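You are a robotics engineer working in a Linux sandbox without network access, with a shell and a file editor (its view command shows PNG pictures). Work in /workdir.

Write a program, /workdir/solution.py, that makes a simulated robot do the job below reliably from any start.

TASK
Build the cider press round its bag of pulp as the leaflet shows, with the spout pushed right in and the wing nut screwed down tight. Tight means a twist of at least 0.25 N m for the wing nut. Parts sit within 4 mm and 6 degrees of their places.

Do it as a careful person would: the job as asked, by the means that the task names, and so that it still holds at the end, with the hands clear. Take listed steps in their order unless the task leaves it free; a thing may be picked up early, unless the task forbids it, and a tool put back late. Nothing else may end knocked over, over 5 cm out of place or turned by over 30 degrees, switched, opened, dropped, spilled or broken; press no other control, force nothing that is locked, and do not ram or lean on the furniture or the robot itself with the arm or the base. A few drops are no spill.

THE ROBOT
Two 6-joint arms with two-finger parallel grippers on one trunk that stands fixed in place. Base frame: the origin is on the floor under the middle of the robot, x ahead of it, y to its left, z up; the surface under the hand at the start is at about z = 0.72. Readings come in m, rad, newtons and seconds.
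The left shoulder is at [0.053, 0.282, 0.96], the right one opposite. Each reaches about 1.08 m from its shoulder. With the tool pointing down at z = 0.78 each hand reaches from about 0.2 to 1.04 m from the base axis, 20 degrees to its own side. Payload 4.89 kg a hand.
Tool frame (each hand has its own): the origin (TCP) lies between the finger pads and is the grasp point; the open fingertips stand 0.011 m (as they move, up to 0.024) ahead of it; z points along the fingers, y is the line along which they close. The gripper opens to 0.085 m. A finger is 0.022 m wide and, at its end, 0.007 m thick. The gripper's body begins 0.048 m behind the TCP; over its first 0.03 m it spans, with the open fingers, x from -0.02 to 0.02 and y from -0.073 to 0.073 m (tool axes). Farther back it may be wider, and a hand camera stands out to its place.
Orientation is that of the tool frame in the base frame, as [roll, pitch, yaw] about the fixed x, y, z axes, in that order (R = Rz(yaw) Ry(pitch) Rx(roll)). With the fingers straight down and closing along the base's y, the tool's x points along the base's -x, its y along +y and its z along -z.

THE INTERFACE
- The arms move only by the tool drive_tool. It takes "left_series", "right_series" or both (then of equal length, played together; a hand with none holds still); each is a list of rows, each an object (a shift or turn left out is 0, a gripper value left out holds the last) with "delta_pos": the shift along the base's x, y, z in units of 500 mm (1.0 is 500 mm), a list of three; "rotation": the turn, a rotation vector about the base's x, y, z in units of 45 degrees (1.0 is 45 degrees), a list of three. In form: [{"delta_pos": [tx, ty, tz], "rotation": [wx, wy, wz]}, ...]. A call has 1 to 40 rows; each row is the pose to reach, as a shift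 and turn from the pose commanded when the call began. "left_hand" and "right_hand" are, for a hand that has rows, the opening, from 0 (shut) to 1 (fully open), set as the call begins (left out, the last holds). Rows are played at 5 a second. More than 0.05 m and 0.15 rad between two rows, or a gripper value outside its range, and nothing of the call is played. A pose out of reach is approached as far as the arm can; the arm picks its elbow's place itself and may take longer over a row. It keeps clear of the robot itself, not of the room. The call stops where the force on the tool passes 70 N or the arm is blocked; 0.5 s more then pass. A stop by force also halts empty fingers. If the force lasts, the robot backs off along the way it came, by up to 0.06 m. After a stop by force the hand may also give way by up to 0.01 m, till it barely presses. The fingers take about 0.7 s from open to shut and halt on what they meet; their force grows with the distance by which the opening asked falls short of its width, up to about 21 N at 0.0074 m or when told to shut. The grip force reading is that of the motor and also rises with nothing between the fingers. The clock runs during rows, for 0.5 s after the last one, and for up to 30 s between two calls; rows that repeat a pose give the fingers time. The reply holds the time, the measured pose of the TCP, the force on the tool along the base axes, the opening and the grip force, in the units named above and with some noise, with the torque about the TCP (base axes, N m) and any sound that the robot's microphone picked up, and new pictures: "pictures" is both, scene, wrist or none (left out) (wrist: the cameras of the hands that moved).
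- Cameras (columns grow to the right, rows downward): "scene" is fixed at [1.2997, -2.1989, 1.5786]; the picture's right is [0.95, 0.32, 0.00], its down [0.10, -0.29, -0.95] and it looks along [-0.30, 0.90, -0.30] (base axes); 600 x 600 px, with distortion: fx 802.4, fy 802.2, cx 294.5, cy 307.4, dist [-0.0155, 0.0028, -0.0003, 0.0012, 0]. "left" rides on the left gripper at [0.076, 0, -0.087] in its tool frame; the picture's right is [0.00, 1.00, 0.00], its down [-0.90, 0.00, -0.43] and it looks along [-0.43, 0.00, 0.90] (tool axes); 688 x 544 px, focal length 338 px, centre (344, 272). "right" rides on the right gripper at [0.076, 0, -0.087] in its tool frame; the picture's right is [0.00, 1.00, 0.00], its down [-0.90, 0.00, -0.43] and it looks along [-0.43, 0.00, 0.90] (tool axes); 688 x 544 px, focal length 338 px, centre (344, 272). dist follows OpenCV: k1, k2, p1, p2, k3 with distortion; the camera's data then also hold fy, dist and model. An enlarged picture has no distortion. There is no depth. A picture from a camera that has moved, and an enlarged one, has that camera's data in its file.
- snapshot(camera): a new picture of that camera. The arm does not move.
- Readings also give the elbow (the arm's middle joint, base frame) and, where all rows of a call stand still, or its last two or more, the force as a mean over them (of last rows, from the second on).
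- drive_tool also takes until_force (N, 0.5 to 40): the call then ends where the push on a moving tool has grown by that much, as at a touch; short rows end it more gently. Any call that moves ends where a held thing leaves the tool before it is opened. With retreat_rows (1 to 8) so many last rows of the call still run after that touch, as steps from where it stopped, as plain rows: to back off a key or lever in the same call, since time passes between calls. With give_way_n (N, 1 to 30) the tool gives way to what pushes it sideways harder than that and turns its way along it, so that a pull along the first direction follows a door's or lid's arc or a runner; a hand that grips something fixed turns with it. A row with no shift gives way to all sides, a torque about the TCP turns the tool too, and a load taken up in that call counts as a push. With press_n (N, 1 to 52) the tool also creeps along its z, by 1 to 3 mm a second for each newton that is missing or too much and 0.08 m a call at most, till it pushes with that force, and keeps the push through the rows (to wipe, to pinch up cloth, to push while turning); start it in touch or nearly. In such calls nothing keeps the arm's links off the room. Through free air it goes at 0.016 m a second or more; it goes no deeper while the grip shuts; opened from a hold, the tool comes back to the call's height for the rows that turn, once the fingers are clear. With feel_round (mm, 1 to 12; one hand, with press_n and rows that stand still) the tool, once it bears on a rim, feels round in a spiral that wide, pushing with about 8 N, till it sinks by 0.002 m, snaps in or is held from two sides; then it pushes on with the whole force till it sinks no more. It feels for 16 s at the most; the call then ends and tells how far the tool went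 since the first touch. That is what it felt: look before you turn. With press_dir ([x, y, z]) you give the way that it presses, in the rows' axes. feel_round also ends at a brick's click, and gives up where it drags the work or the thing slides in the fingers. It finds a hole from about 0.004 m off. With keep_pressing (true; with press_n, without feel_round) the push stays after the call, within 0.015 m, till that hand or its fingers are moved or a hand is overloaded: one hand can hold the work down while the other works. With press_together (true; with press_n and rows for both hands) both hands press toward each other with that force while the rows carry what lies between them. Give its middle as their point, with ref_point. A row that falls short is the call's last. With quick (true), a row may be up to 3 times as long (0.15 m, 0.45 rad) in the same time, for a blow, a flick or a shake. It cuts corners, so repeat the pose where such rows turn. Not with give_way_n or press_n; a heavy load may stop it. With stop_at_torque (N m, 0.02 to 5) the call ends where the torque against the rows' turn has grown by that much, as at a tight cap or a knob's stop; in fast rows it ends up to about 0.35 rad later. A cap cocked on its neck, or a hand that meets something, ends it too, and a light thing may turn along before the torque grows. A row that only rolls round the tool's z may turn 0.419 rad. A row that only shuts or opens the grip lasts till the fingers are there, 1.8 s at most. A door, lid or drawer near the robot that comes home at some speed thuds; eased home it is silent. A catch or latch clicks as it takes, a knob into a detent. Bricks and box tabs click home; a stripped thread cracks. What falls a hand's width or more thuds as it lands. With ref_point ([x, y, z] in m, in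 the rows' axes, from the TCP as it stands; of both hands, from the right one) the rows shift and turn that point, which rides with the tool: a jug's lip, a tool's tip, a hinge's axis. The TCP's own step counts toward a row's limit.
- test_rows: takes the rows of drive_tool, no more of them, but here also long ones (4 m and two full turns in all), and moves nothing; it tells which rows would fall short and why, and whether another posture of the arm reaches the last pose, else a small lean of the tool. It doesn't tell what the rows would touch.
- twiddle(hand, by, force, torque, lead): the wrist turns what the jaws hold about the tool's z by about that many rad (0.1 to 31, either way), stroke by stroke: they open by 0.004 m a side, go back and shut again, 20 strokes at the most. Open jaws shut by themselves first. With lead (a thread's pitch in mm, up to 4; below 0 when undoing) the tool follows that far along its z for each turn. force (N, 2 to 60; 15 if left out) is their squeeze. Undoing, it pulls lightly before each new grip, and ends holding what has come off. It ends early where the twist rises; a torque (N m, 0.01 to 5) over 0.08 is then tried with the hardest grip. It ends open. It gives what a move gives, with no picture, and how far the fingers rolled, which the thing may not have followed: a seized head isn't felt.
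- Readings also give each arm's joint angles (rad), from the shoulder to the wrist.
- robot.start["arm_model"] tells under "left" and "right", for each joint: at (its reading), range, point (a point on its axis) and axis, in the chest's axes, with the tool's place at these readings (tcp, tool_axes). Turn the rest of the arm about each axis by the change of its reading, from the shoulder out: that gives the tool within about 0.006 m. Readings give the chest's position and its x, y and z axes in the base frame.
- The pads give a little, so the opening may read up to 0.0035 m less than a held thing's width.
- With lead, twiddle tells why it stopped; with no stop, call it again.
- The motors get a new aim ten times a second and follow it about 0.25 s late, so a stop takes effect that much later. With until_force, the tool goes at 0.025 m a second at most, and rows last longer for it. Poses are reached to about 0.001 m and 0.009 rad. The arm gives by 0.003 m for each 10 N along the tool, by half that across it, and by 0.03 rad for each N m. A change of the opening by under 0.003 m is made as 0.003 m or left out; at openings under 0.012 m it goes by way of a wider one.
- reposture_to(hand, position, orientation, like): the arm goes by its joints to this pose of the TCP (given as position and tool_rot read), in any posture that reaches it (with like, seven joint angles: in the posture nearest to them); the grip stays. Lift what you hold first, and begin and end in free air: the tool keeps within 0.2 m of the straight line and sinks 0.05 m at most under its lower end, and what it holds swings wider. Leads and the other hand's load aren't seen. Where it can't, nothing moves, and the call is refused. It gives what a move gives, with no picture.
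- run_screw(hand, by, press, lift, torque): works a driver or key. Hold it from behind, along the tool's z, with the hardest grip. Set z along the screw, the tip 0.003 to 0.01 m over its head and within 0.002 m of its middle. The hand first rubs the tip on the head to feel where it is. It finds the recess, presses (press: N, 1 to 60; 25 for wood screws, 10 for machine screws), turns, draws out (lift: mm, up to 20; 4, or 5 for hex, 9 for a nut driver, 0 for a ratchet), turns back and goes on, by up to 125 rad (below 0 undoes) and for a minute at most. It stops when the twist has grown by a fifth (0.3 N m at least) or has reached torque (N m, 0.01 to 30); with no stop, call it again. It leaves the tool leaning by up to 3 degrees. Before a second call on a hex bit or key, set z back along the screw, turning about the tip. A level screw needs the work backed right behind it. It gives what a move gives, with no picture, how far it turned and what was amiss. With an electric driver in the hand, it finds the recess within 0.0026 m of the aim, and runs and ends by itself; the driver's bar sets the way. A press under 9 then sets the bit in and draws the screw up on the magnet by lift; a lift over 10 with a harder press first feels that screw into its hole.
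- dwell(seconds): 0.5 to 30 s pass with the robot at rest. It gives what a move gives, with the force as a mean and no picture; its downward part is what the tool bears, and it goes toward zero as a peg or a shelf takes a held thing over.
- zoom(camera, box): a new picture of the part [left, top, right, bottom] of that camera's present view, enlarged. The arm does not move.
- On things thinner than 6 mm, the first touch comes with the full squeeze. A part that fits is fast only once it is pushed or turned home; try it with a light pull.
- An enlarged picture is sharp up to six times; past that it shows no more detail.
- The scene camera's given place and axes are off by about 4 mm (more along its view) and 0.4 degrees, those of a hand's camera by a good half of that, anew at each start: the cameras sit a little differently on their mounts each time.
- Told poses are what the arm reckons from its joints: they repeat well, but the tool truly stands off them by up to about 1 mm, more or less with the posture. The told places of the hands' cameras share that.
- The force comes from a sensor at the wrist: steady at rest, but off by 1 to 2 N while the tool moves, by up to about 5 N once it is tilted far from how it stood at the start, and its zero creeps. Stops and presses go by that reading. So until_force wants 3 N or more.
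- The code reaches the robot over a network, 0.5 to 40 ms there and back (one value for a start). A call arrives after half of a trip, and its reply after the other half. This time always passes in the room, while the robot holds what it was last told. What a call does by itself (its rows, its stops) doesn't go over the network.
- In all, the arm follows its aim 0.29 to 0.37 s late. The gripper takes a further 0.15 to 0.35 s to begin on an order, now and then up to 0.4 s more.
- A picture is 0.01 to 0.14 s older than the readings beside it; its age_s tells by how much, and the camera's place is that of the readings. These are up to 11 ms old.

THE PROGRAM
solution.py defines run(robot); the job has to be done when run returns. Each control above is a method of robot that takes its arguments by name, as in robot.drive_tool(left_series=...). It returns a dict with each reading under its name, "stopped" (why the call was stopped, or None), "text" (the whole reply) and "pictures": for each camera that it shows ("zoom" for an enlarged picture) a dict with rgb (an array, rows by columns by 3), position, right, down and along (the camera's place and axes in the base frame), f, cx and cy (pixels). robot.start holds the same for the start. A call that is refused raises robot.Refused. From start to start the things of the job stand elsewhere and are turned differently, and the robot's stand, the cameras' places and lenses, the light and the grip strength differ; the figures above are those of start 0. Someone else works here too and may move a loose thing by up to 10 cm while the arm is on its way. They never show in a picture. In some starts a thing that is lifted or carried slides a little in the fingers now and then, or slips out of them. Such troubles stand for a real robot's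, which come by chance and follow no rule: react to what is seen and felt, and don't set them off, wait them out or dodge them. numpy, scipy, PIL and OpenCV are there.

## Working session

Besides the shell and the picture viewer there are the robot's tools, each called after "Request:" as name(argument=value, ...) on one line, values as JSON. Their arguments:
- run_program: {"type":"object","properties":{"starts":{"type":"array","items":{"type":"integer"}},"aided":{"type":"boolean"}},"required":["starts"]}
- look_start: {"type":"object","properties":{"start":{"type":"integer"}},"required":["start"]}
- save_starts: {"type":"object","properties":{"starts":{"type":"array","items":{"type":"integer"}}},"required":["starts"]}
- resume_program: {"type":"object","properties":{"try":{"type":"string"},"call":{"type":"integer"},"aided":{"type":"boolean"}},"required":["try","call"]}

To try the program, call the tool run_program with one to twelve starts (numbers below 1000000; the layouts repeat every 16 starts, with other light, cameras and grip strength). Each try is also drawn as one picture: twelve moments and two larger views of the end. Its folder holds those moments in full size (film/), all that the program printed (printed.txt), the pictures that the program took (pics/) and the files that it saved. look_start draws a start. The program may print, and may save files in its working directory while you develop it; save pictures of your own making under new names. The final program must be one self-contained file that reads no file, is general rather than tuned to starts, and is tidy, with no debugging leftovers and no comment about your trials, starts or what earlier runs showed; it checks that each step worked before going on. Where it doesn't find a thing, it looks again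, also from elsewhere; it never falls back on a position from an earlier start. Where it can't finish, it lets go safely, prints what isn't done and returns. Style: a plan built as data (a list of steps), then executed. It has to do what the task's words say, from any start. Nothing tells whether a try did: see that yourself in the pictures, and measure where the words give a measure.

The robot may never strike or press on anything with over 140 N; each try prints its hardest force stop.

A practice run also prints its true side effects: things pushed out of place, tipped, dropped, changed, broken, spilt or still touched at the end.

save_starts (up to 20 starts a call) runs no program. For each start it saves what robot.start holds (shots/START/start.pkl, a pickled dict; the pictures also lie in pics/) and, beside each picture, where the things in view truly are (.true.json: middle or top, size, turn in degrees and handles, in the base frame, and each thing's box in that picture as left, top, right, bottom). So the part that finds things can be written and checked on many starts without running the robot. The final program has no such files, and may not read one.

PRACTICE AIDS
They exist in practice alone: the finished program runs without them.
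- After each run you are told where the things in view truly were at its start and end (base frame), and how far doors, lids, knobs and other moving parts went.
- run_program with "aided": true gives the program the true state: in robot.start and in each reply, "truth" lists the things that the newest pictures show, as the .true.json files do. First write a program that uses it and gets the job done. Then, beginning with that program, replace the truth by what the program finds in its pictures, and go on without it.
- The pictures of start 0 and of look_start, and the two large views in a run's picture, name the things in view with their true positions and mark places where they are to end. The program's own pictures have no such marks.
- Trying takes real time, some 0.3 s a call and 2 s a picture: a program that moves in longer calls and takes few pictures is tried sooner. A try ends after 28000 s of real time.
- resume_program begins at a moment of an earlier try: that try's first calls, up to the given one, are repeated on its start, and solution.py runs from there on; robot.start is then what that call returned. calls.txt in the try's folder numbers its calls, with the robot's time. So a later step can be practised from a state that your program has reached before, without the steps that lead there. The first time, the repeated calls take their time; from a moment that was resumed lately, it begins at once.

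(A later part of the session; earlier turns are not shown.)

```bash
cd /workdir; cat src/30_vision.py src/40_hand.py; cat dev/build.py dev/devtop.py
```

```text
# ---------------------------------------------------------------------------------------------
# Pictures
# ---------------------------------------------------------------------------------------------

DIRECTIONS = 12
ON_TABLE = np.array([0.01, 0.01, 1e-5, 1e-5, 1e-5, 0.3])


def table_tint(rgb):
    """The colour cast of a camera, from a picture that is mostly table."""
    pixels = rgb[:300:4, ::4].reshape(-1, 3).astype(float)
    pixels = pixels[(pixels.min(1) > 50) & (pixels.max(1) < 245)]
    tints = pixels / pixels.mean(1, keepdims=True)
    tint = np.median(tints[np.ptp(tints, axis=1) < 0.35], axis=0)
    for _ in range(5):
        offsets = norm(tints - tint, axis=1)
        tint = np.median(tints[offsets <= np.quantile(offsets, 0.4)], axis=0)
    return tint


class Picture:
    """A picture with its camera, in which outlines can be scored and fitted."""

    def __init__(self, data, tint, correction=np.eye(4)):
        axes = Rotation.from_matrix(np.array([data['right'], data['down'], data['along']]).T)
        self.told = pose_of(axes.as_matrix(), data['position'])
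        self.camera = self.told @ correction
        self.focal, self.centre = data['f'], np.array([data['cx'], data['cy']]) - 0.5
        self.image = cv2.GaussianBlur((data['rgb'] / tint).astype(np.float32), (0, 0), 0.8)
        self.size = np.array(self.image.shape[1::-1])
        self.hsv = cv2.cvtColor(self.image, cv2.COLOR_RGB2HSV)
        self.masks, self.edge_maps = {}, {}

    def project(self, points, camera=None):
        camera = self.camera if camera is None else camera
        local = (points - camera[:3, 3]) @ camera[:3, :3]
        return self.centre + self.focal * local[..., :2] / np.maximum(local[..., 2:], 1e-3)

    def shows(self, pixels, border=2):
        return ((pixels > border) & (pixels < self.size - 1 - border)).all(-1)

    def scale(self, pose):
        """Pixels to a metre at the place of that pose."""
        return self.focal / max((pose[:3, 3] - self.camera[:3, 3]) @ self.camera[:3, 2], 0.05)

    def lookup(self, layers, pixels, *layer):
        columns, rows = np.moveaxis(np.clip(pixels + 0.5, 0, self.size - 1).astype(np.int32), -1, 0)
        return layers[(*layer, rows, columns)] * self.shows(pixels)

    def has_colour(self, colour, points):
        if colour not in self.masks:
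            hue, saturation, value = cv2.split(self.hsv)
            hue = (hue + 60) % 360 - 60
            self.masks[colour] = ((hue >= colour[0]) & (hue <= colour[1]) & (saturation >= colour[2])
                                  & (saturation <= colour[3]) & (value > (70 if colour == STEEL else 15)))
        return self.lookup(self.masks[colour], self.project(points))

    def edge_map(self, slack):
        """For each direction, how clearly an edge runs that way within slack pixels of each pixel."""
        if slack not in self.edge_maps:
            soft = cv2.GaussianBlur(np.sqrt(self.image) * 20, (0, 0), max(0.5, min(slack / 3, 1.5)))
            gx, gy = (cv2.Sobel(soft, cv2.CV_32F, *order, scale=1 / 8) for order in ((1, 0), (0, 1)))
            xx, yy, xy = (gx * gx).mean(2), (gy * gy).mean(2), (gx * gy).mean(2)
            kernel = cv2.getStructuringElement(cv2.MORPH_ELLIPSE, (2 * slack + 1, 2 * slack + 1))
            layers = []
            for angle in np.arange(DIRECTIONS) * 2 * np.pi / DIRECTIONS:
                across = ((yy - xx) * np.cos(angle) - 2 * xy * np.sin(angle)) / (xx + yy + 9)
                layer = np.maximum(across, 0).astype(np.float32) ** 2
                layers.append(0.5 * cv2.dilate(layer, kernel) + 0.5 * np.sqrt(abs(cv2.blur(layer, kernel.shape))))
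            self.edge_maps[slack] = np.array(layers)
        return self.edge_maps[slack]

    def colour_match(self, shape, poses, loose):
        match = self.has_colour(shape.colour, apply(poses, shape.faces)).mean(-1)
        if loose and shape.around is not None:
            match *= 1 - self.has_colour(shape.colour, apply(poses, shape.around)).mean(-1)
        return match

    def scores(self, shape, poses, slack, loose=False):
        """How well the shape's colour and edges match at each pose, give or take slack metres."""
        colour = self.colour_match(shape, poses, loose)
        scores = np.zeros(len(poses))
        likely = np.flatnonzero(colour >= max(0.25, 0.6 * colour.max()))
        if len(likely):
            edges = self.edge_map(int(np.clip(slack * self.scale(poses[likely[len(likely) // 2]]), 1, 8)))
            points, ahead = shape.outline[:, :3], shape.outline[:, :3] + 1e-3 * shape.outline[:, 6:9]
            for part in np.array_split(likely, 1 + len(likely) * len(points) // 400000):
                pixels = self.project(apply(poses[part], points))
                along = self.project(apply(poses[part], ahead)) - pixels
                layer = np.round(np.arctan2(along[..., 1], along[..., 0]) * DIRECTIONS / np.pi).astype(int)
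                scores[part] = self.lookup(edges, pixels, layer % DIRECTIONS).mean(1) * (0.5 + 0.5 * colour[part])
        return scores

    def best(self, shape, poses, slack):
        return poses[self.scores(shape, poses, slack).argmax()]

    def edges(self, shape, pose, reach):
        """The outline's points that have an edge within reach metres, with its pixels and normals."""
        outline = placed(pose, shape.outline)
        points, inward = outline[:, :3], outline[:, 3:6]
        pixels = self.project(points)
        along = self.project(points + 1e-4 * outline[:, 6:9]) - pixels
        along /= norm(along, axis=1, keepdims=True) + 1e-12
        normals = along[:, ::-1] * (1, -1)
        normals *= np.sign(((self.project(points + 1e-4 * inward) - pixels) * normals).sum(1))[:, None]
        scale = self.scale(shift(*points.mean(0)))
        half = max(1.5, reach * scale)
        steps = span(half + 1, 0.5)
        samples = (pixels[:, None, None] + steps[:, None, None] * normals[:, None, None]
                   + span(2, 1.0)[:, None] * along[:, None, None]).reshape(len(points), -1, 2)
        profile = cv2.remap(self.image, samples.astype(np.float32), None, cv2.INTER_LINEAR)
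        profile = profile.reshape(len(points), len(steps), -1, 3).mean(2)
        change = profile[:, 2:] - profile[:, :-2]
        strength = np.where(outline[:, 9:] > 0, change.sum(2) / np.sqrt(3), norm(change, axis=2))
        before, here, after = strength[:, :-2], strength[:, 1:-1], strength[:, 2:]
        merit = np.sqrt(np.maximum(here, 0)) * (1 - 0.5 * (steps[2:-2] / half) ** 2)
        merit *= (here >= before) & (here > after) & (here > 4)
        pick = np.arange(len(points)), merit.argmax(1)
        bend = np.minimum(before[pick] - 2 * here[pick] + after[pick], -1e-6)
        offsets = steps[2:-2][pick[1]] + 0.5 * np.clip(0.5 * (before[pick] - after[pick]) / bend, -1, 1)
        on_face = points + inward * (offsets / scale + max(0.001, 2 / scale))[:, None]
        good = (merit[pick] > 0) & self.shows(pixels, half + 2) & self.has_colour(shape.colour, on_face)
        return shape.outline[good, :3], (pixels + offsets[:, None] * normals)[good], normals[good]

    def misfit(self, edges, pose, camera=None):
        points, pixels, normals = edges
        return ((self.project(apply(pose, points), camera) - pixels) * normals).sum(1)

    def support(self, shape, pose, tolerance=0.0004):
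        """The share of the outline that lies on edges of the picture."""
        errors = self.misfit(self.edges(shape, pose, 2 * tolerance), pose)
        return (abs(errors) < max(0.7, tolerance * self.scale(pose))).sum() / len(shape.outline)

    def fit(self, shape, guess, freedom=ON_TABLE, reaches=(0.003, 0.0015, 0.0008), frame=None):
        """The pose that lays the outline on the edges; freedom is its likely error along frame's axes."""
        frame = guess if frame is None else frame
        local, step = inv(frame) @ guess, np.zeros(6)
        for reach in reaches:
            edges = self.edges(shape, frame @ twist(step * freedom) @ local, reach)
            softness = max(0.5, reach * self.scale(guess) / 4)

            def errors(trial):
                misfit = self.misfit(edges, frame @ twist(trial * freedom) @ local)
                return np.concatenate([softened(misfit, softness), trial])

            step = least_squares(errors, step, max_nfev=15).x
        return frame @ twist(step * freedom) @ local


def softened(errors, softness):
    """Errors whose squares grow only slowly past softness, so that stray edges count little."""
    return np.sign(errors) * softness * np.sqrt(np.log1p((errors / softness) ** 2))


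def turned_copies(pose, step, half=np.pi):
    return pose @ twist(grid([0], [0], [0], [0], [0], span(half, step)))


def nearby(pose, half, step, half_turn=0.0, turn_step=1.0):
    return pose @ twist(grid(span(half, step), span(half, step), [0], [0], [0], span(half_turn, turn_step)))


def search(picture, shape, places, turn_step=None, count=3):
    """The best few poses of a shape that stands upright at any of the places, each with its merit."""
    poses = twist(np.c_[places, np.zeros_like(places)])
    if turn_step:
        poses = poses[picture.has_colour(shape.colour, places + (0, 0, shape.faces[:, 2].mean()))]
        poses = (poses[:, None] @ turned_copies(np.eye(4), turn_step)).reshape(-1, 4, 4)
    if not len(poses):
        return []
    scores, found = picture.scores(shape, poses, 0.003, loose=True), []
    while len(found) < count and scores.max() > 0.15:
        best = poses[scores.argmax()]
        scores[norm(poses[:, :2, 3] - best[:2, 3], axis=1) < 0.04] = 0
        best = picture.best(shape, nearby(best, 0.004, 0.001, turn_step or 0.0, (turn_step or 4.0) / 4), 0.001)
        best = picture.fit(shape, best, reaches=(0.002, 0.001))
        found.append((picture.scores(shape, best[None], 0.001, loose=True)[0], best))
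    return found


# ---------------------------------------------------------------------------------------------
# An arm with its gripper and camera
# ---------------------------------------------------------------------------------------------

FULL_OPENING = 0.085
ROLL_LIMIT = 2.92
JOINTS = [0, 1, 3, 4, 5, 6]


def fingertip(width):
    """How far the fingertips stand ahead of the tool centre point at this opening."""
    return np.sqrt(0.057 ** 2 - (width / 2 - 0.0052) ** 2) - 0.0325


def gripper_balls(width):
    """The gripper as balls (x, y, z, radius) in the tool frame."""
    tip, side = fingertip(width), width / 2
    finger = [(0.006, side + 0.0045, tip - 0.005, 0.005), (0.005, side + 0.007, tip - 0.015, 0.007),
              (0.004, side + 0.007, tip - 0.028, 0.008), (0.005, side + 0.018, tip - 0.049, 0.014),
              (0.002, 0.040 + side / 2.2, -0.047, 0.013), (0.002, 0.054 + side / 8, -0.068 - side / 3, 0.013)]
    balls = [(x * a, y * b, z, radius) for x, y, z, radius in finger for a in (-1, 1) for b in (-1, 1)]
    return np.array(balls + [(0, 0, -0.068, 0.021), (0, 0, -0.12, 0.04), (0, 0, -0.17, 0.042), (0, 0, -0.23, 0.05),
                             (-0.045, 0, -0.10, 0.025), (0.08, 0, -0.10, 0.021)])


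def moved_balls(pose, balls):
    centres = apply(pose, balls[:, :3]).reshape(-1, 3)
    return np.c_[centres, np.resize(balls[:, 3], len(centres))]


class Hand:
    """One arm: what it can reach, how it moves and what its camera sees."""

    def __init__(self, robot, side):
        self.robot, self.side, self.reading = robot, side, robot.start
        model = robot.start['arm_model'][side]
        self.chest = pose_of(np.transpose(robot.start['chest axes']), robot.start['chest position'])
        self.zero, self.limits, self.pivots, self.axes = (np.array(model[key])[JOINTS]
                                                          for key in ('at', 'range', 'point', 'axis'))
        self.axes /= norm(self.axes, axis=1, keepdims=True)
        self.zero_tool = pose_of(Rotation.from_matrix(np.transpose(model['tool_axes'])).as_matrix(), model['tcp'])
        self.base = apply(self.chest, self.pivots)[0]
        self.aim = self.tool
        self.tint = table_tint(robot.start['pictures'][side]['rgb'])
        self.mount = inv(self.tool) @ Picture(robot.start['pictures'][side], self.tint).told
        self.correction = np.eye(4)
        self.load = None

    @property
    def tool(self):
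        rotation = Rotation.from_euler('xyz', self.reading[self.side + '_tool_rot'])
        return pose_of(rotation.as_matrix(), self.reading[self.side + '_position'])

    @property
    def width(self):
        return self.reading[self.side + '_width']

    @property
    def force(self):
        return np.array(self.reading.get(self.side + '_mean force', self.reading[self.side + '_ft_force']))

    @property
    def moment(self):
        return np.array(self.reading[self.side + '_moment'])

    def chain(self, angles):
        """The tool's pose, and a point and the axis of each joint, at these joint angles."""
        pose, pivots, axes = self.chest, [], []
        rotations = Rotation.from_rotvec(self.axes * (angles - self.zero)[:, None]).as_matrix()
        for pivot, axis, rotation in zip(self.pivots, self.axes, rotations):
            pivots.append(pose[:3, :3] @ pivot + pose[:3, 3])
            axes.append(pose[:3, :3] @ axis)
            pose = pose @ pose_of(rotation, pivot - rotation @ pivot)
        return pose @ self.zero_tool, np.array(pivots), np.array(axes)

    def bearing(self, pose):
        return np.arctan2(*(pose[:2, 3] - self.base[:2])[::-1])

    def solve(self, target):
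        """Joint angles for the tool pose in the arm's present posture, or None."""
        start, angles = self.chest @ self.zero_tool, self.zero.copy()
        swing = self.bearing(target) - self.bearing(start)
        angles[0] += swing * self.axes[0, 2]
        angles[5] += wrapped(heading(target) - heading(start) - swing) * self.axes[5, 2]
        for _ in range(25):
            tool, pivots, axes = self.chain(angles)
            error = difference(target, tool)
            if norm(error) < 1e-4:
                angles[5] = wrapped(angles[5])
                return angles
            jacobian = np.c_[np.cross(axes, tool[:3, 3] - pivots), axes].T
            step = np.linalg.solve(jacobian.T @ jacobian + 1e-5 * np.eye(6), jacobian.T @ error)
            angles += step * min(1, 0.4 / abs(step).max())
            angles[:5] = np.clip(angles[:5], *self.limits[:5].T)
        return None

    def ease(self, *targets):
        """The least margin, in radians, to a straight elbow or a joint's limit at these tool poses."""
        least = np.inf
        for target in targets:
            angles = self.solve(target)
            if angles is None:
                return -1.0
            least = min(least, angles[2] - 0.25, 2.6 - angles[2], ROLL_LIMIT - abs(angles[5]),
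                        abs(np.sin(angles[4])) - 0.25)
        return least

    def body(self, target):
        """The whole arm as balls, with the tool at target."""
        tool, pivots, _ = self.chain(self.solve(target))
        elbow = pivots[2] + (pivots[4] - pivots[3])
        links = [(pivots[1], elbow, 0.06), (elbow, pivots[2], 0.06), (pivots[2], pivots[3], 0.05),
                 (pivots[3], pivots[4], 0.055), (pivots[4], pivots[5], 0.055)]
        balls = [np.c_[np.linspace(start, end, 10), np.full(10, radius)] for start, end, radius in links]
        return np.vstack(balls + [moved_balls(tool, gripper_balls(0.03))])

    def way(self, start, end, step=0.04, turn_step=0.13):
        """Poses along the straight way from start to end, turning the way round that the wrist allows."""
        first, last = self.solve(start), self.solve(end)
        yaw = 0.0 if first is None or last is None else (last - first)[[0, 5]] @ self.axes[[0, 5], 2]
        rest = difference(turn(z=-yaw) @ end, start)[3:]
        offset = end[:3, 3] - start[:3, 3]
        count = int(max(norm(offset) / step, norm(rest + (0, 0, yaw)) / turn_step)) + 1
        return [pose_of((turn(z=yaw * share) @ turn(*(rest * share)) @ start)[:3, :3], start[:3, 3] + offset * share)
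                for share in np.arange(1, count + 1) / count]

    def play(self, poses, width=None, **options):
        """Drive through the poses; returns why the arm stopped short, or None."""
        if width is not None:
            options[self.side + '_hand'] = min(1.0, width / FULL_OPENING)
        while poses:
            steps = np.array([difference(pose, self.aim) for pose in poses[:40]])
            count = int(np.argmax(np.append(norm(steps[:, 3:], axis=1) > 2.9, True)))
            rows = [{'delta_pos': (step[:3] / 0.5).tolist(), 'rotation': (step[3:] / (np.pi / 4)).tolist()}
                    for step in steps[:count]]
            self.reading = self.robot.drive_tool(**{self.side + '_series': rows}, **options)
            trace(self, options)  #DEV
            if self.reading['stopped']:
                self.aim = self.tool
                return self.reading['stopped']
            self.aim, poses = poses[count - 1], poses[count:]
        return None

    def move(self, *targets, width=None, step=0.04):
        """Move through free air along straight lines."""
        poses = [self.aim]
        for target in targets:
            poses += self.way(poses[-1], target, step)
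        stopped = self.play(poses[1:] + poses[-1:], width)
        if stopped or norm(self.tool[:3, 3] - targets[-1][:3, 3]) > 0.01:
            self.aim = self.tool
            raise Setback(f'the {self.side} hand did not get where it was sent ({stopped})')
        if norm(poses[-1][:3, 3] - poses[-2][:3, 3]) > 0.004:
            self.aim = self.tool

    def touch(self, target, force, step=0.002):
        """Creep towards target; returns whether a push of that force ended the move."""
        return self.play(self.way(self.aim, target, step, 0.02), until_force=force) is not None

    def rest(self, width=None):
        """Stand still, setting the opening if one is given."""
        self.play([self.aim] * (3 if width is None else 1), width)

    def look(self, points=None):
        """A picture from this hand, enlarged to the points if any are given."""
        if points is None:
            data = self.robot.snapshot(camera=self.side)['pictures'][self.side]
        else:
            whole = self.robot.start['pictures'][self.side]
            size = np.array(whole['rgb'].shape[1::-1])
            local = apply(inv(self.tool @ self.mount @ self.correction), points)
            pixels = (whole['cx'], whole['cy']) + whole['f'] * local[:, :2] / np.maximum(local[:, 2:], 0.02)
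            half = size * np.clip(((np.ptp(pixels, axis=0) + 24) / size).max(), 1 / 5, 1) / 2
            middle = np.clip((pixels.min(0) + pixels.max(0)) / 2, half, size - half)
            box = np.round([middle - half, middle + half]).astype(int).ravel().tolist()
            data = self.robot.zoom(camera=self.side, box=box)['pictures']['zoom']
        return Picture(data, self.tint, self.correction)

    def viewing(self, place, target, yaw):
        """The tool pose that puts the camera at place, looking at target."""
        along = (target - place) / norm(target - place)
        right = np.array([-np.sin(yaw), np.cos(yaw), 0])
        right -= along * (right @ along)
        right /= norm(right)
        return pose_of(np.array([right, np.cross(along, right), along]).T, place) @ inv(self.mount)


import sys,glob,re
parts=[open(f).read() for f in sorted(glob.glob('/workdir/src/*.py'))]
mode=sys.argv[1] if len(sys.argv)>1 else 'dev'
if mode=='final':
    text=''.join(l for l in ''.join(parts).splitlines(True) if not l.rstrip().endswith('#DEV'))
else:
    text=parts[0]+open('/workdir/dev/devtop.py').read()+''.join(parts[1:])
    for f in sys.argv[2:]: text+='\n\n'+open(f).read()
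open('/workdir/solution.py','w').write(text)
compile(text,'solution.py','exec'); print(len(text.splitlines()),'lines')
import pickle, os, time
LOG = open('log.txt', 'a')
CALLS = [0]
def log(*a):
    print(f'[{CALLS[0]}]', *[np.round(x, 4).tolist() if isinstance(x, (np.ndarray, float, np.floating)) else x for x in a], file=LOG, flush=True)
def six(p, o=np.eye(4)):
    return np.round(difference(inv(o) @ p, np.eye(4)) * 1000, 1)
def trace(hand, options):
    r = hand.reading
    extra = [l for l in r['text'].split('\n') if not l.startswith(('left_', 'right_', 'chest', 'time_s', 'left joints', 'right joints'))]
    print(f'[{CALLS[0]}]', 't', r['time_s'], hand.side, r[hand.side + '_position'], r[hand.side + '_tool_rot'], 'w', hand.width, 'F', hand.force.tolist(), 'M', hand.moment.tolist(), options, r['stopped'], extra, file=open('trace.txt', 'a'))
def mark(picture, shape, pose, tag):
    im = np.clip(picture.image, 0, 255).astype(np.uint8)
    for u in picture.project(apply(pose, shape.outline[:, :3])):
        if abs(u).max() < 2000: cv2.circle(im, (int(u[0] * 16), int(u[1] * 16)), 14, (255, 0, 255), -1, cv2.LINE_AA, 4)
    cv2.imwrite(f'm{CALLS[0]:03d}_{tag.replace(" ", "_")}.jpg', im[:, :, ::-1])
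class Counted:
    def __init__(s, robot): s.__dict__['r'] = robot; s.__dict__['start'] = robot.start; s.__dict__['Refused'] = robot.Refused
    def __getattr__(s, n):
        f = getattr(s.r, n)
        def g(**k):
            CALLS[0] += 1
            r = f(**k)
            if r.get('truth'): s.__dict__['truth'] = r['truth']
            return r
        return g
```

View /workdir/start0/pics/000_scene.png

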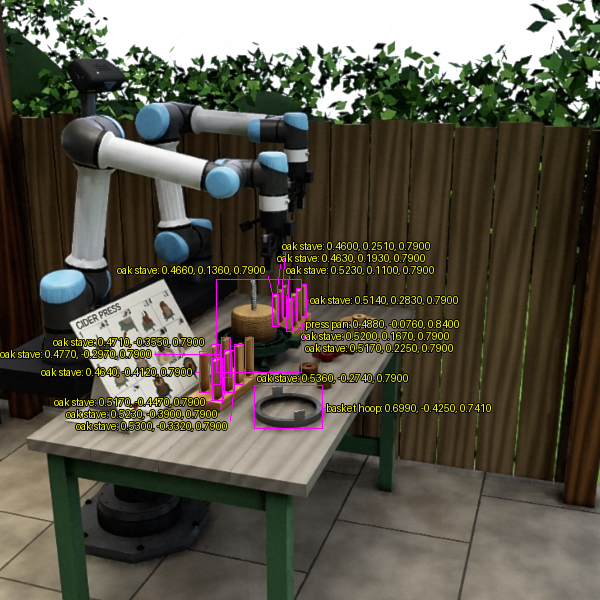

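View /workdir/start0/pics/000_right.png

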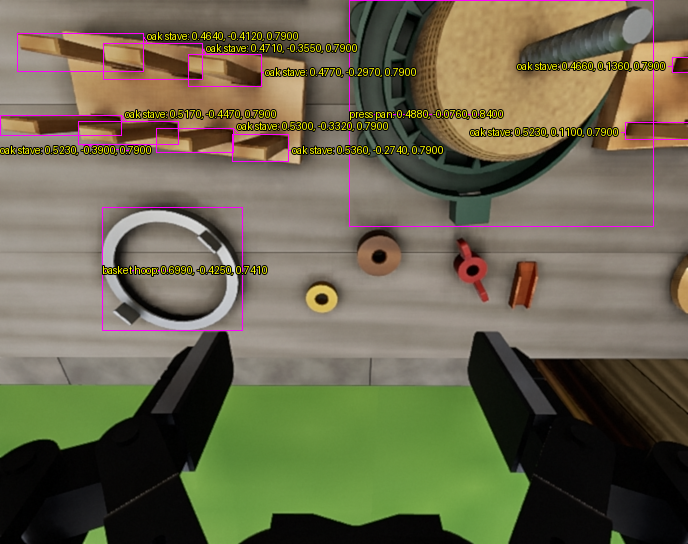

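```bash
cd /workdir; ls pics runs runs/*/ | head -150; cat dev/lay.py dev/v1.py dev/mont.py; python -c "
import pickle;d=pickle.load(open('dev/pos.pkl','rb'))
import numpy as np
for k,v in d.items(): print(k,{a:np.round(b,2).tolist() for a,b in v.items()})"
```

```text
pics:
all_left.png
all_right.png
all_scene.png
leaf.png
m1.png
m2.png
m3.png

runs:
002_start0
003_start0
004_start3
005_start0
006_start0
007_start0

runs/002_start0/:
calls.txt
film
film.png
pics
printed.txt
solution.py
z0.png
z1.png
z2.png
z3.png
z4.png
z5.png
z6.png

runs/003_start0/:
block_top.pkl
block_top.png
calls.txt
film
film.png
hoop_top.pkl
hoop_top.png
leaf.pkl
leaf.png
leafy.pkl
leafy.png
leafz.pkl
leafz.png
nut_top.pkl
nut_top.png
pics
pock0.pkl
pock0.png
pock1.pkl
pock1.png
pock2.pkl
pock2.png
pock3.pkl
pock3.png
printed.txt
solution.py
spout_top.pkl
spout_top.png
top0.pkl
top0.png
top1.pkl
top1.png
top2.pkl
top2.png
topz0.pkl
topz0.png
topz1.pkl
topz1.png
topz2.pkl
topz2.png
washer_top.pkl
washer_top.png

runs/004_start3/:
cal0.pkl
cal0.png
cal1.pkl
cal1.png
cal2.pkl
cal2.png
cal4.pkl
cal4.png
cal5.pkl
cal5.png
calls.txt
film
film.png
leaf.pkl
leaf.png
pics
printed.txt
sock0.pkl
sock0.png
sock1.pkl
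sock1.png
solution.py

runs/005_start0/:
block0.pkl
block0.png
block1.pkl
block1.png
block2.pkl
block2.png
cal0.pkl
cal0.png
cal1.pkl
cal1.png
cal10.pkl
cal10.png
cal2.pkl
cal2.png
cal3.pkl
cal3.png
cal4.pkl
cal4.png
cal5.pkl
cal5.png
cal6.pkl
cal6.png
cal7.pkl
cal7.png
cal8.pkl
cal8.png
cal9.pkl
cal9.png
calls.txt
film
film.png
hoop0.pkl
hoop0.png
hoop1.pkl
hoop1.png
hoop2.pkl
hoop2.png
nut0.pkl
nut0.png
nut1.pkl
nut1.png
nut2.pkl
nut2.png
pics
plate0.pkl
plate0.png
plate1.pkl
plate1.png
plate2.pkl
import json,numpy as np
def layout(s):
    t={}
    for c in ['scene','left','right']:
        for th in json.load(open(f'/workdir/shots/{s%16}/pics/000_{c}.true.json'))['things']:
            t[(th['name'],tuple(th['centre']))]=th
    T=list(t.values()); p=[x for x in T if x['name']=='press pan'][0]; a=np.radians(p['yaw']-90)
    ax=np.array(p['centre'][:2])-0.0128*np.array([np.cos(a),np.sin(a)])
    return ax,a,[(np.array(x['centre'][:2]),np.radians(x['yaw'])) for x in T if x['name']=='oak stave'],[x for x in T if x['name']=='basket hoop'][0]
if __name__=='__main__':
  for s in range(16):
    ax,a,st,h=layout(s); u=np.array([np.cos(a),np.sin(a)]); v=np.array([-u[1],u[0]])
    L=sorted([(np.linalg.norm(c-ax-0.18*u),(c-ax)@u,(c-ax)@v,np.degrees(y-a)%180) for c,y in st])[:2]
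    print(s,ax.round(3),round(np.degrees(a)),'dL %.3f dR %.3f'%(np.linalg.norm(ax-[.06,.42]),np.linalg.norm(ax-[.06,-.42])),'min stave-pan %.3f'%min(np.linalg.norm(c-ax) for c,y in st),np.round(L,3).tolist() if L[0][0]<0.16 else '')
import pickle,sys,time,glob
exec(''.join(open(f'/workdir/src/{n}.py').read() for n in ['10_geometry','20_shapes','30_vision']))
from lay import layout
K={'pan':(RIM,None),'rack':(RACK,0.07),'hoop':(BAND,None),'plate':(PLATE,None),'block':(BLOCK,None),'washer':(WASHER,None),'nut':(HUB,None),'spout':(SPOUT,0.17)}
places=grid(np.arange(0.25,1.0,0.004),np.arange(-0.8,0.6,0.004),[0.72])
out={}
for s in range(int(sys.argv[1]),32,2):
    d=pickle.load(open(f'/workdir/shots/{s}/start.pkl','rb'))
    for h in ('left','right'):
        dat=d['pictures'][h]; p=Picture(dat,table_tint(dat['rgb'])); pl=places[p.shows(p.project(places))]
        t=time.time()
        for k,(sh,ts) in K.items():
            for f in search(p,sh,pl,ts):
                uv=p.project(apply(f,sh.faces)); 
                hsv=np.median(p.hsv[np.clip(uv[:,1].astype(int),0,543),np.clip(uv[:,0].astype(int),0,687)],0)
                out.setdefault(k,[]).append((s,h,f,p.support(sh,f),p.scores(sh,f[None],0.001)[0],hsv))
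    print(s,round(time.time()-t,1),end='; ',flush=True)
pickle.dump(out,open(f'v1_{sys.argv[1]}.pkl','wb'))
import sys
from PIL import Image
out=sys.argv[1]; n=int(sys.argv[2]); fs=sys.argv[3:]
ims=[Image.open(f).convert('RGB') for f in fs]
w=max(i.width for i in ims); h=max(i.height for i in ims)
W=Image.new('RGB',(w*n,h*((len(ims)+n-1)//n)))
for k,i in enumerate(ims): W.paste(i,((k%n)*w,(k//n)*h))
W.save(out)Traceback (most recent call last):
  File "<string>", line 4, in <module>
    for k,v in d.items(): print(k,{a:np.round(b,2).tolist() for a,b in v.items()})
                                                                       ^^^^^^^
AttributeError: 'numpy.ndarray' object has no attribute 'items'. Did you mean: 'item'?
```

```bash
cd /workdir; cat dev/e5.py; cat dev/t5.py | head -80; cat dev/base0.py | head -80
```

```text
def run(robot):
    np.set_printoptions(suppress=True,linewidth=200)
    b=Bot(robot); h='right'
    b.move('left',[0.45,0.4,1.15])
    b.move(h,[0.62,-0.1,1.05],down(0),hold=2)
    def raw(d,w=(0,0,0),n=1,hold=0,**kw):
        rows=[{'delta_pos':list(np.array(d)*k/n/0.5),'rotation':list(np.array(w)*k/n/(np.pi/4))} for k in list(range(1,n+1))+[n]*hold]
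        t=b.last['time_s']; b.last=robot.drive_tool(right_series=rows,**kw); p,R=b.pose(h)
        return f"t {b.last['time_s']-t:.1f} p {(p*1000).round(1)} w {(Rot.from_matrix(R@down(0).T).as_rotvec()*1000).round(0)} f {b.last['right_ft_force']} {b.last['stopped']}"
    print(raw([0,0,0]))
    for d in [[.0004,0,0]]*4+[[-.0004,0,0]]*4+[[0,0,0]]*2: print(d,raw(d))
    for d in [[0,.05,0],[0,-.05,0],[0,0,-.05],[0,0,.05]]: print(d,raw(d,n=2)); print('   ',raw([0,0,0],hold=2))
    for w in [[0,0.004,0]]*3+[[0,-0.004,0]]*3: print(w,raw([0,0,0],w))
    # push the pan at its socket
    P=np.array([0.4762,-0.0776,0]); u=rz(0.0827)[:,0]; v=rz(0.0827)[:,1]
    b.move(h,P+0.165*u+[0,0,0.95],down(0.0827+np.pi/2),grip=0)
    b.move(h,P+0.165*u+[0,0,0.80],hold=2)
    print(raw(-0.03*u,n=15,until_force=5)); print(b.last['text'][:200])
    print(raw([0,0,0],hold=2))
    for k in range(14): print(raw(-0.001*u,hold=1))
    raw(0.02*u); b.move(h,P+0.165*u+[0,0,0.95])
    # push the rack
    c=np.array([0.505,-0.36,0]); u=rz(-0.113)[:,0]
    b.move(h,c+0.085*u+[0,0,0.95],down(-0.113+np.pi/2)); b.move(h,c+0.085*u+[0,0,0.755],hold=2)
    print(raw(-0.04*u,n=15,until_force=4))
    for k in range(6): print(raw(-0.001*u,hold=1))
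    raw(0.02*u); b.move(h,c+0.095*u+[0,0,0.95])
from meas import *
from lay import layout
np.set_printoptions(suppress=True,linewidth=200)
R='/workdir/runs/005_start0/'
pd,he=pickle.load(open('pan0.pkl','rb'))
def L(n):
    vs=[V(R+f'{n}{i}.pkl') for i in range(3)]
    for v in vs: v.he=he if n!='plate' else he*0
    return vs
vs=L('rack')
S=np.array([[0.51809,-0.44774],[0.52409,-0.39012],[0.53104,-0.33267],[0.53697,-0.27509],[0.4652,-0.41266],[0.47168,-0.35517],[0.47812,-0.29763]])
c=[vs[0].onz(u,0.742) for u in [(113,143),(626,199),(602,413),(89,355)]]
def rk(d): return put(rect(-d['t']/2,d['t']/2,-d['w']/2,d['w']/2,d['z'],30,0),d['a'],(d['x'],d['y'],0))
m=np.mean(c,0)
d=fit(vs[:1],rk,dict(x=m[0],y=m[1],z=0.742,a=-0.113,t=np.linalg.norm(c[1]-c[2]),w=np.linalg.norm(c[0]-c[1])),['x','y','a','t','w'],[0.003,0.002,0.001])
d=fit(vs,rk,d,['x','y','z','a','t','w'],[0.004,0.003,0.002,0.001])
print(((S-[d['x'],d['y']])@rz(d['a'])[:2,:2]).round(4))
vs=L('nut'); c=np.array([0.69045,-0.03735,0.72])
p=vs[0].onz((212,33),0.75); q=vs[0].onz((456,500),0.75); a=np.arctan2(*(q-p)[1::-1]); print(a,np.linalg.norm(q-p))
def onplane(v,uv,y):
    t,d=v.ray(uv); t=(t-c)@rz(a); d=d@rz(a); return (t+d*(y-t[1])/d[1]).round(4)
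for uv in [(411,856),(483,908),(540,910),(585,886),(583,838),(440,801)]:
    uv=(uv[0],uv[1]-544); print(uv,onplane(vs[2],uv,0.0035),onplane(vs[2],uv,-0.0035))
print('wing width',np.linalg.norm(vs[0].onz((272,195),0.745)-vs[0].onz((307,176),0.745)))
vs=L('hoop')
def tabs(d): 
    t=rect(d['r']-d['t']/2,d['r']+d['t']/2,-d['w']/2,d['w']/2,d['z'],8,0)
    return put(cat([t,put(t,np.pi)]),d['a'],(0.70027,-0.42542,0))
fit(vs[:1],tabs,dict(r=0.079,t=0.005,w=0.028,z=0.762,a=np.radians(-52)),['r','t','w','a'],[0.002,0.001])
vs=L('plate')
for v in vs: 
    v.he=np.zeros(6)
def pl(d): return put(cat([circle(d['ro'],d['z'],80,0),circle(d['ri'],d['z'],50,-1),circle(d['rd'],d['zd'],120,0)]),0,(d['x'],d['y'],0))
for v in vs: fit([v],pl,dict(x=0.70124,y=0.31216,z=0.752,ro=0.023,ri=0.0087,rd=0.0667,zd=0.732),['x','y','ro','ri','zd','rd'],[0.003,0.002,0.001])
v=V(R+'cal0.pkl'); v.he=he
z=np.arange(0.875,0.955,0.0002); u=v.proj(np.c_[0*z+pd['x']-0.007,0*z+pd['y'],z]); g=cv2.remap(v.g,u[:,:1].astype('f'),u[:,1:].astype('f'),1)[:,0].sum(1)
F=abs(np.fft.rfft(g-g.mean(),8192)); f=np.fft.rfftfreq(8192,0.0002); F[f<100]=0; print('pitch',1/f[F.argmax()])
import numpy as np, pickle, time
from scipy.spatial.transform import Rotation as Rot
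from PIL import Image
CAM_P=np.array([0.076,0,-0.087])
CAM_R=np.array([[0,1,0],[-0.9017,0,-0.4325],[-0.4325,0,0.9017]]).T
def rz(a): return Rot.from_rotvec([0,0,a]).as_matrix()
def ry(a): return Rot.from_rotvec([0,a,0]).as_matrix()
def down(yaw,tilt=0):
    return rz(yaw)@ry(tilt)@np.diag([-1.,1,-1])
class Bot:
    def __init__(s,robot):
        s.r=robot; s.last=robot.start; s.n=0
    def pose(s,h):
        return np.array(s.last[h+'_position']),Rot.from_euler('xyz',s.last[h+'_tool_rot']).as_matrix()
    def move(s,h,p,R=None,step=0.045,rstep=0.14,grip=None,hold=1,**kw):
        p0,R0=s.pose(h)
        if R is None: R=R0
        d=np.array(p)-p0; w=Rot.from_matrix(R@R0.T).as_rotvec()
        n=max(1,int(np.ceil(max(np.linalg.norm(d)/step,np.linalg.norm(w)/rstep))))
        n=min(n,40-hold)
        rows=[{'delta_pos':list(d*k/n/0.5),'rotation':list(w*k/n/(np.pi/4))} for k in list(range(1,n+1))+[n]*hold]
        a={h+'_series':rows}
        if grip is not None: a[h+'_hand']=min(1,grip/0.085)
        s.last=s.r.drive_tool(**a,**kw)
        if s.last['stopped']: print('STOP',s.last['stopped'])
        return s.last
    def campose(s,h,cam,target,yaw):
        cam=np.array(cam,float); z=np.array(target)-cam; z/=np.linalg.norm(z)
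        x=np.array([-np.sin(yaw),np.cos(yaw),0]); x-=z*(x@z); x/=np.linalg.norm(x)
        C=np.array([x,np.cross(z,x),z]).T
        R=C@CAM_R.T
        return cam-R@CAM_P,R
    def shot(s,h,name,pt=None,half=None):
        if pt is None:
            r=s.r.snapshot(camera=h); pic=r['pictures'][h]
        else:
            p,R=s.pose(h); c=(R@CAM_R).T@(np.array(pt)-p-R@CAM_P)
            u,v=344+337.9*c[0]/c[2],272+337.9*c[1]/c[2]; k=337.9*half/c[2]
            box=[max(0,u-k*1.265),max(0,v-k),min(688,u+k*1.265),min(544,v+k)]
            r=s.r.zoom(camera=h,box=[int(b) for b in box]); pic=r['pictures']['zoom']
        pic=dict(pic); pic['tool']=(r[h+'_position'],r[h+'_tool_rot']) if h+'_position' in r else None
        pickle.dump(pic,open(name+'.pkl','wb')); Image.fromarray(pic['rgb']).save(name+'.png')
        return pic
```

View /workdir/runs/003_start0/leafz.png

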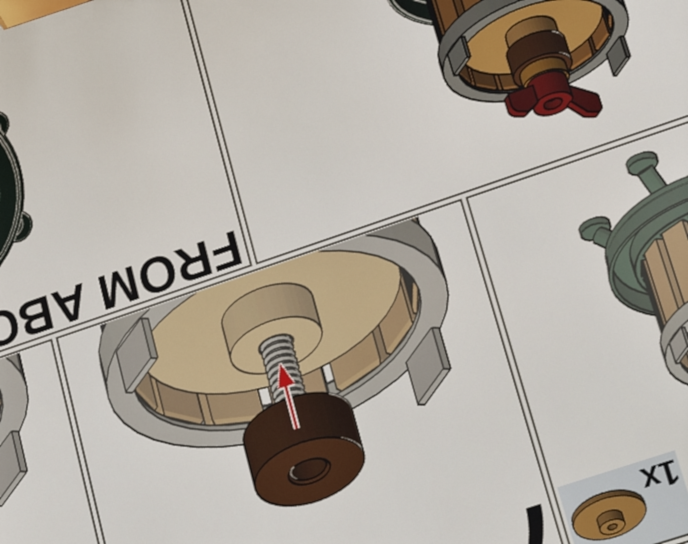

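View /workdir/pics/all_right.png

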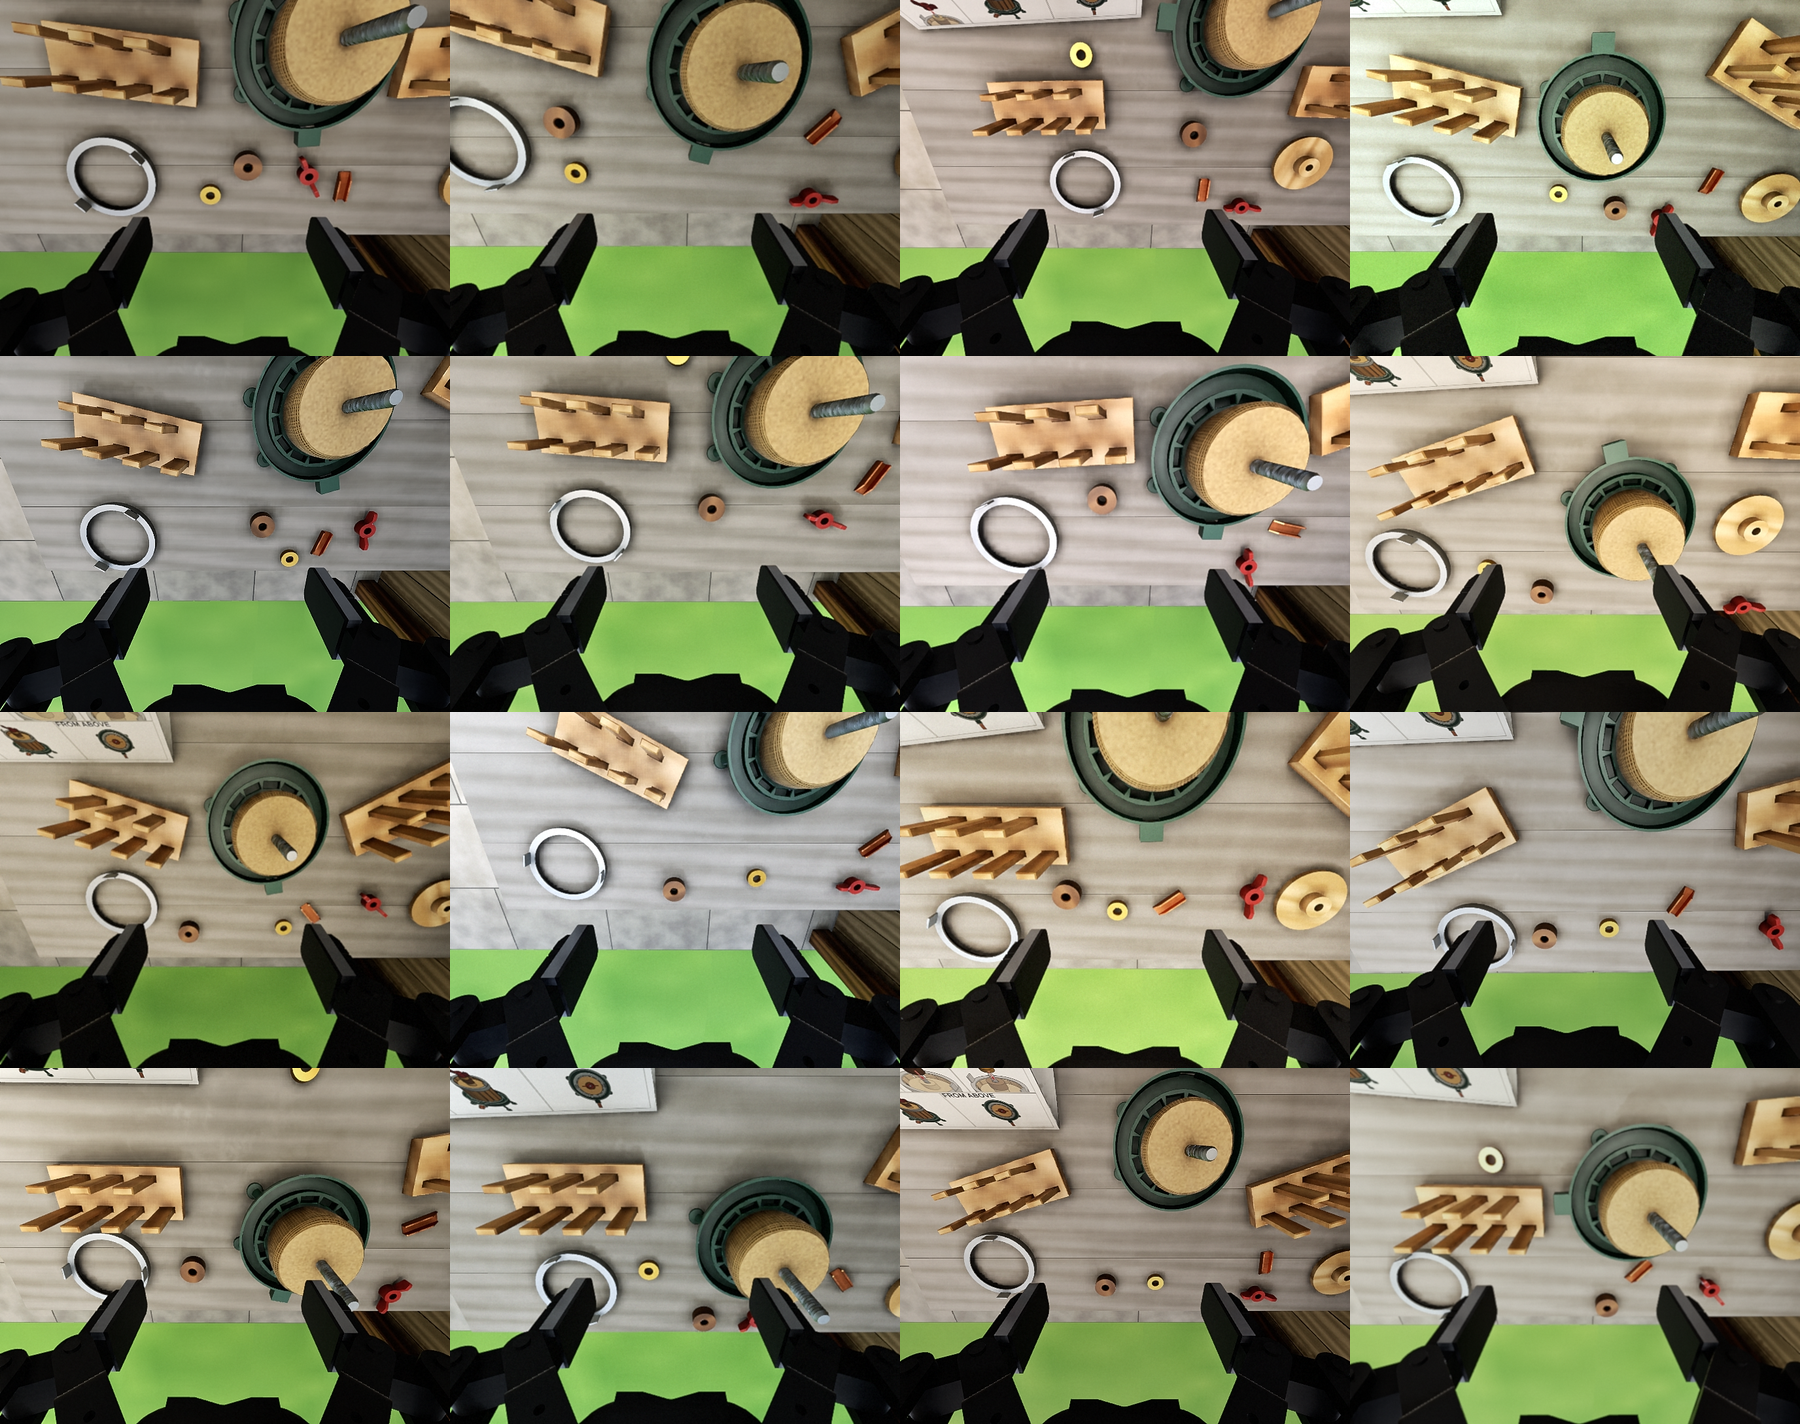

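```bash
cd /workdir; python -c "
import pickle;d=pickle.load(open('dev/pos.pkl','rb'))
import numpy as np
print(type(d), list(d)[:5])
S={}
for k,v in d.items():
    S.setdefault(k[0] if isinstance(k[0],int) else k[1],[]).append((k,np.round(v,2).tolist() if np.size(v)<5 else np.round(v[:2,3],2).tolist()))
for s in sorted(S): print(s,[(a[0][0] if not isinstance(a[0][0],int) else a[0][1],a[1]) for a in S[s]])
"; cd dev; python lay.py
```

```text
<class 'dict'> [('pan', 0), ('pan', 1), ('pan', 2), ('pan', 3), ('pan', 4)]
0 [('pan', [0.48, -0.07]), ('rack', [0.49, 0.2]), ('hoop', [0.7, -0.43]), ('plate', [0.71, 0.31]), ('block', [0.67, -0.15]), ('washer', [0.74, -0.23]), ('nut', [0.69, -0.04]), ('spout', [0.72, 0.04])]
1 [('pan', [0.57, -0.14]), ('rack', [0.5, 0.17]), ('hoop', [0.69, -0.58]), ('plate', [0.7, 0.28]), ('block', [0.64, -0.42]), ('washer', [0.74, -0.41]), ('nut', [0.8, 0.07]), ('spout', [0.65, 0.05])]
2 [('pan', [0.44, -0.08]), ('rack', [0.55, 0.2]), ('hoop', [0.76, -0.37]), ('plate', [0.71, 0.15]), ('block', [0.64, -0.12]), ('washer', [0.48, -0.36]), ('nut', [0.83, 0.02]), ('spout', [0.79, -0.08])]
3 [('pan', [0.54, -0.15]), ('rack', [0.47, 0.18]), ('hoop', [0.71, -0.55]), ('plate', [0.73, 0.28]), ('block', [0.75, -0.09]), ('washer', [0.71, -0.23]), ('nut', [0.78, 0.02]), ('spout', [0.68, 0.12])]
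4 [('pan', [0.49, -0.17]), ('rack', [0.46, 0.15]), ('hoop', [0.75, -0.59]), ('plate', [0.67, 0.32]), ('block', [0.72, -0.25]), ('washer', [0.81, -0.17]), ('nut', [0.72, -0.01]), ('spout', [0.77, -0.1])]
5 [('pan', [0.51, -0.19]), ('rack', [0.53, -0.49]), ('hoop', [0.72, -0.54]), ('plate', [0.72, 0.27]), ('block', [0.68, -0.29]), ('washer', [0.41, -0.36]), ('nut', [0.7, -0.05]), ('spout', [0.62, 0.03])]
6 [('pan', [0.55, -0.14]), ('rack', [0.47, 0.12]), ('hoop', [0.71, -0.53]), ('plate', [0.76, 0.29]), ('block', [0.63, -0.34]), ('washer', [0.76, 0.29]), ('nut', [0.78, -0.03]), ('spout', [0.7, 0.04])]
7 [('pan', [0.58, -0.16]), ('rack', [0.49, -0.45]), ('hoop', [0.71, -0.63]), ('plate', [0.61, 0.1]), ('block', [0.78, -0.33]), ('washer', [0.72, -0.46]), ('nut', [0.81, 0.15]), ('spout', [0.62, 0.35])]
8 [('pan', [0.52, -0.13]), ('rack', [0.49, 0.16]), ('hoop', [0.72, -0.46]), ('plate', [0.72, 0.33]), ('block', [0.8, -0.3]), ('washer', [0.79, -0.05]), ('nut', [0.71, 0.15]), ('spout', [0.75, 0.01])]
9 [('pan', [0.49, -0.16]), ('rack', [0.51, -0.46]), ('hoop', [0.72, -0.61]), ('plate', [0.68, 0.26]), ('block', [0.79, -0.36]), ('washer', [0.76, -0.17]), ('nut', [0.78, 0.07]), ('spout', [0.67, 0.09])]
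10 [('pan', [0.41, -0.08]), ('rack', [0.55, -0.33]), ('hoop', [0.76, -0.43]), ('plate', [0.69, 0.26]), ('block', [0.67, -0.23]), ('washer', [0.7, -0.13]), ('nut', [0.67, 0.13]), ('spout', [0.69, -0.02])]
11 [('pan', [0.43, 0.01]), ('rack', [0.57, -0.34]), ('hoop', [0.79, -0.33]), ('plate', [0.69, 0.49]), ('block', [0.78, -0.18]), ('washer', [0.76, -0.04]), ('nut', [0.76, 0.32]), ('spout', [0.7, 0.11])]
12 [('pan', [0.68, -0.11]), ('rack', [0.54, 0.2]), ('hoop', [0.77, -0.51]), ('plate', [0.76, 0.34]), ('block', [0.77, -0.32]), ('washer', [0.41, -0.13]), ('nut', [0.84, 0.13]), ('spout', [0.66, 0.15])]
13 [('pan', [0.68, -0.19]), ('rack', [0.56, 0.12]), ('hoop', [0.81, -0.55]), ('plate', [0.83, 0.21]), ('block', [0.89, -0.27]), ('washer', [0.76, -0.4]), ('nut', [0.89, -0.15]), ('spout', [0.79, 0.03])]
14 [('pan', [0.47, -0.09]), ('rack', [0.55, 0.21]), ('hoop', [0.74, -0.5]), ('plate', [0.76, 0.37]), ('block', [0.8, -0.24]), ('washer', [0.79, -0.1]), ('nut', [0.83, 0.17]), ('spout', [0.74, 0.18])]
15 [('pan', [0.68, -0.16]), ('rack', [0.57, 0.14]), ('hoop', [0.89, -0.6]), ('plate', [0.76, 0.21]), ('block', [0.95, -0.19]), ('washer', [0.62, -0.41]), ('nut', [0.9, 0.05]), ('spout', [0.86, -0.12])]
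0 [ 0.475 -0.077] 5 dL 0.648 dR 0.539 min stave-pan 0.193 
1 [ 0.565 -0.142] -15 dL 0.755 dR 0.576 min stave-pan 0.220 
2 [ 0.443 -0.083] -94 dL 0.632 dR 0.510 min stave-pan 0.237 
3 [ 0.539 -0.144] -179 dL 0.740 dR 0.553 min stave-pan 0.192 
4 [ 0.49  -0.176] 17 dL 0.735 dR 0.494 min stave-pan 0.238 
5 [ 0.509 -0.192] -177 dL 0.759 dR 0.503 min stave-pan 0.221 
6 [ 0.552 -0.146] 0 dL 0.750 dR 0.563 min stave-pan 0.166 
7 [ 0.58  -0.157] -164 dL 0.777 dR 0.583 min stave-pan 0.223 
8 [ 0.52  -0.132] 12 dL 0.719 dR 0.543 min stave-pan 0.209 
9 [ 0.493 -0.158] -200 dL 0.723 dR 0.506 min stave-pan 0.238 
10 [ 0.41 -0.08] 2 dL 0.611 dR 0.488 min stave-pan 0.227 
11 [0.426 0.008] -108 dL 0.551 dR 0.563 min stave-pan 0.231 
12 [ 0.677 -0.111] -12 dL 0.815 dR 0.690 min stave-pan 0.244 
13 [ 0.676 -0.187] 14 dL 0.865 dR 0.658 min stave-pan 0.236 
14 [ 0.466 -0.091] -184 dL 0.652 dR 0.522 min stave-pan 0.244 
15 [ 0.684 -0.16 ] -88 dL 0.852 dR 0.676 min stave-pan 0.204 [[0.043, 0.223, -0.002, 87.0], [0.057, 0.197, 0.055, 87.0]]
```

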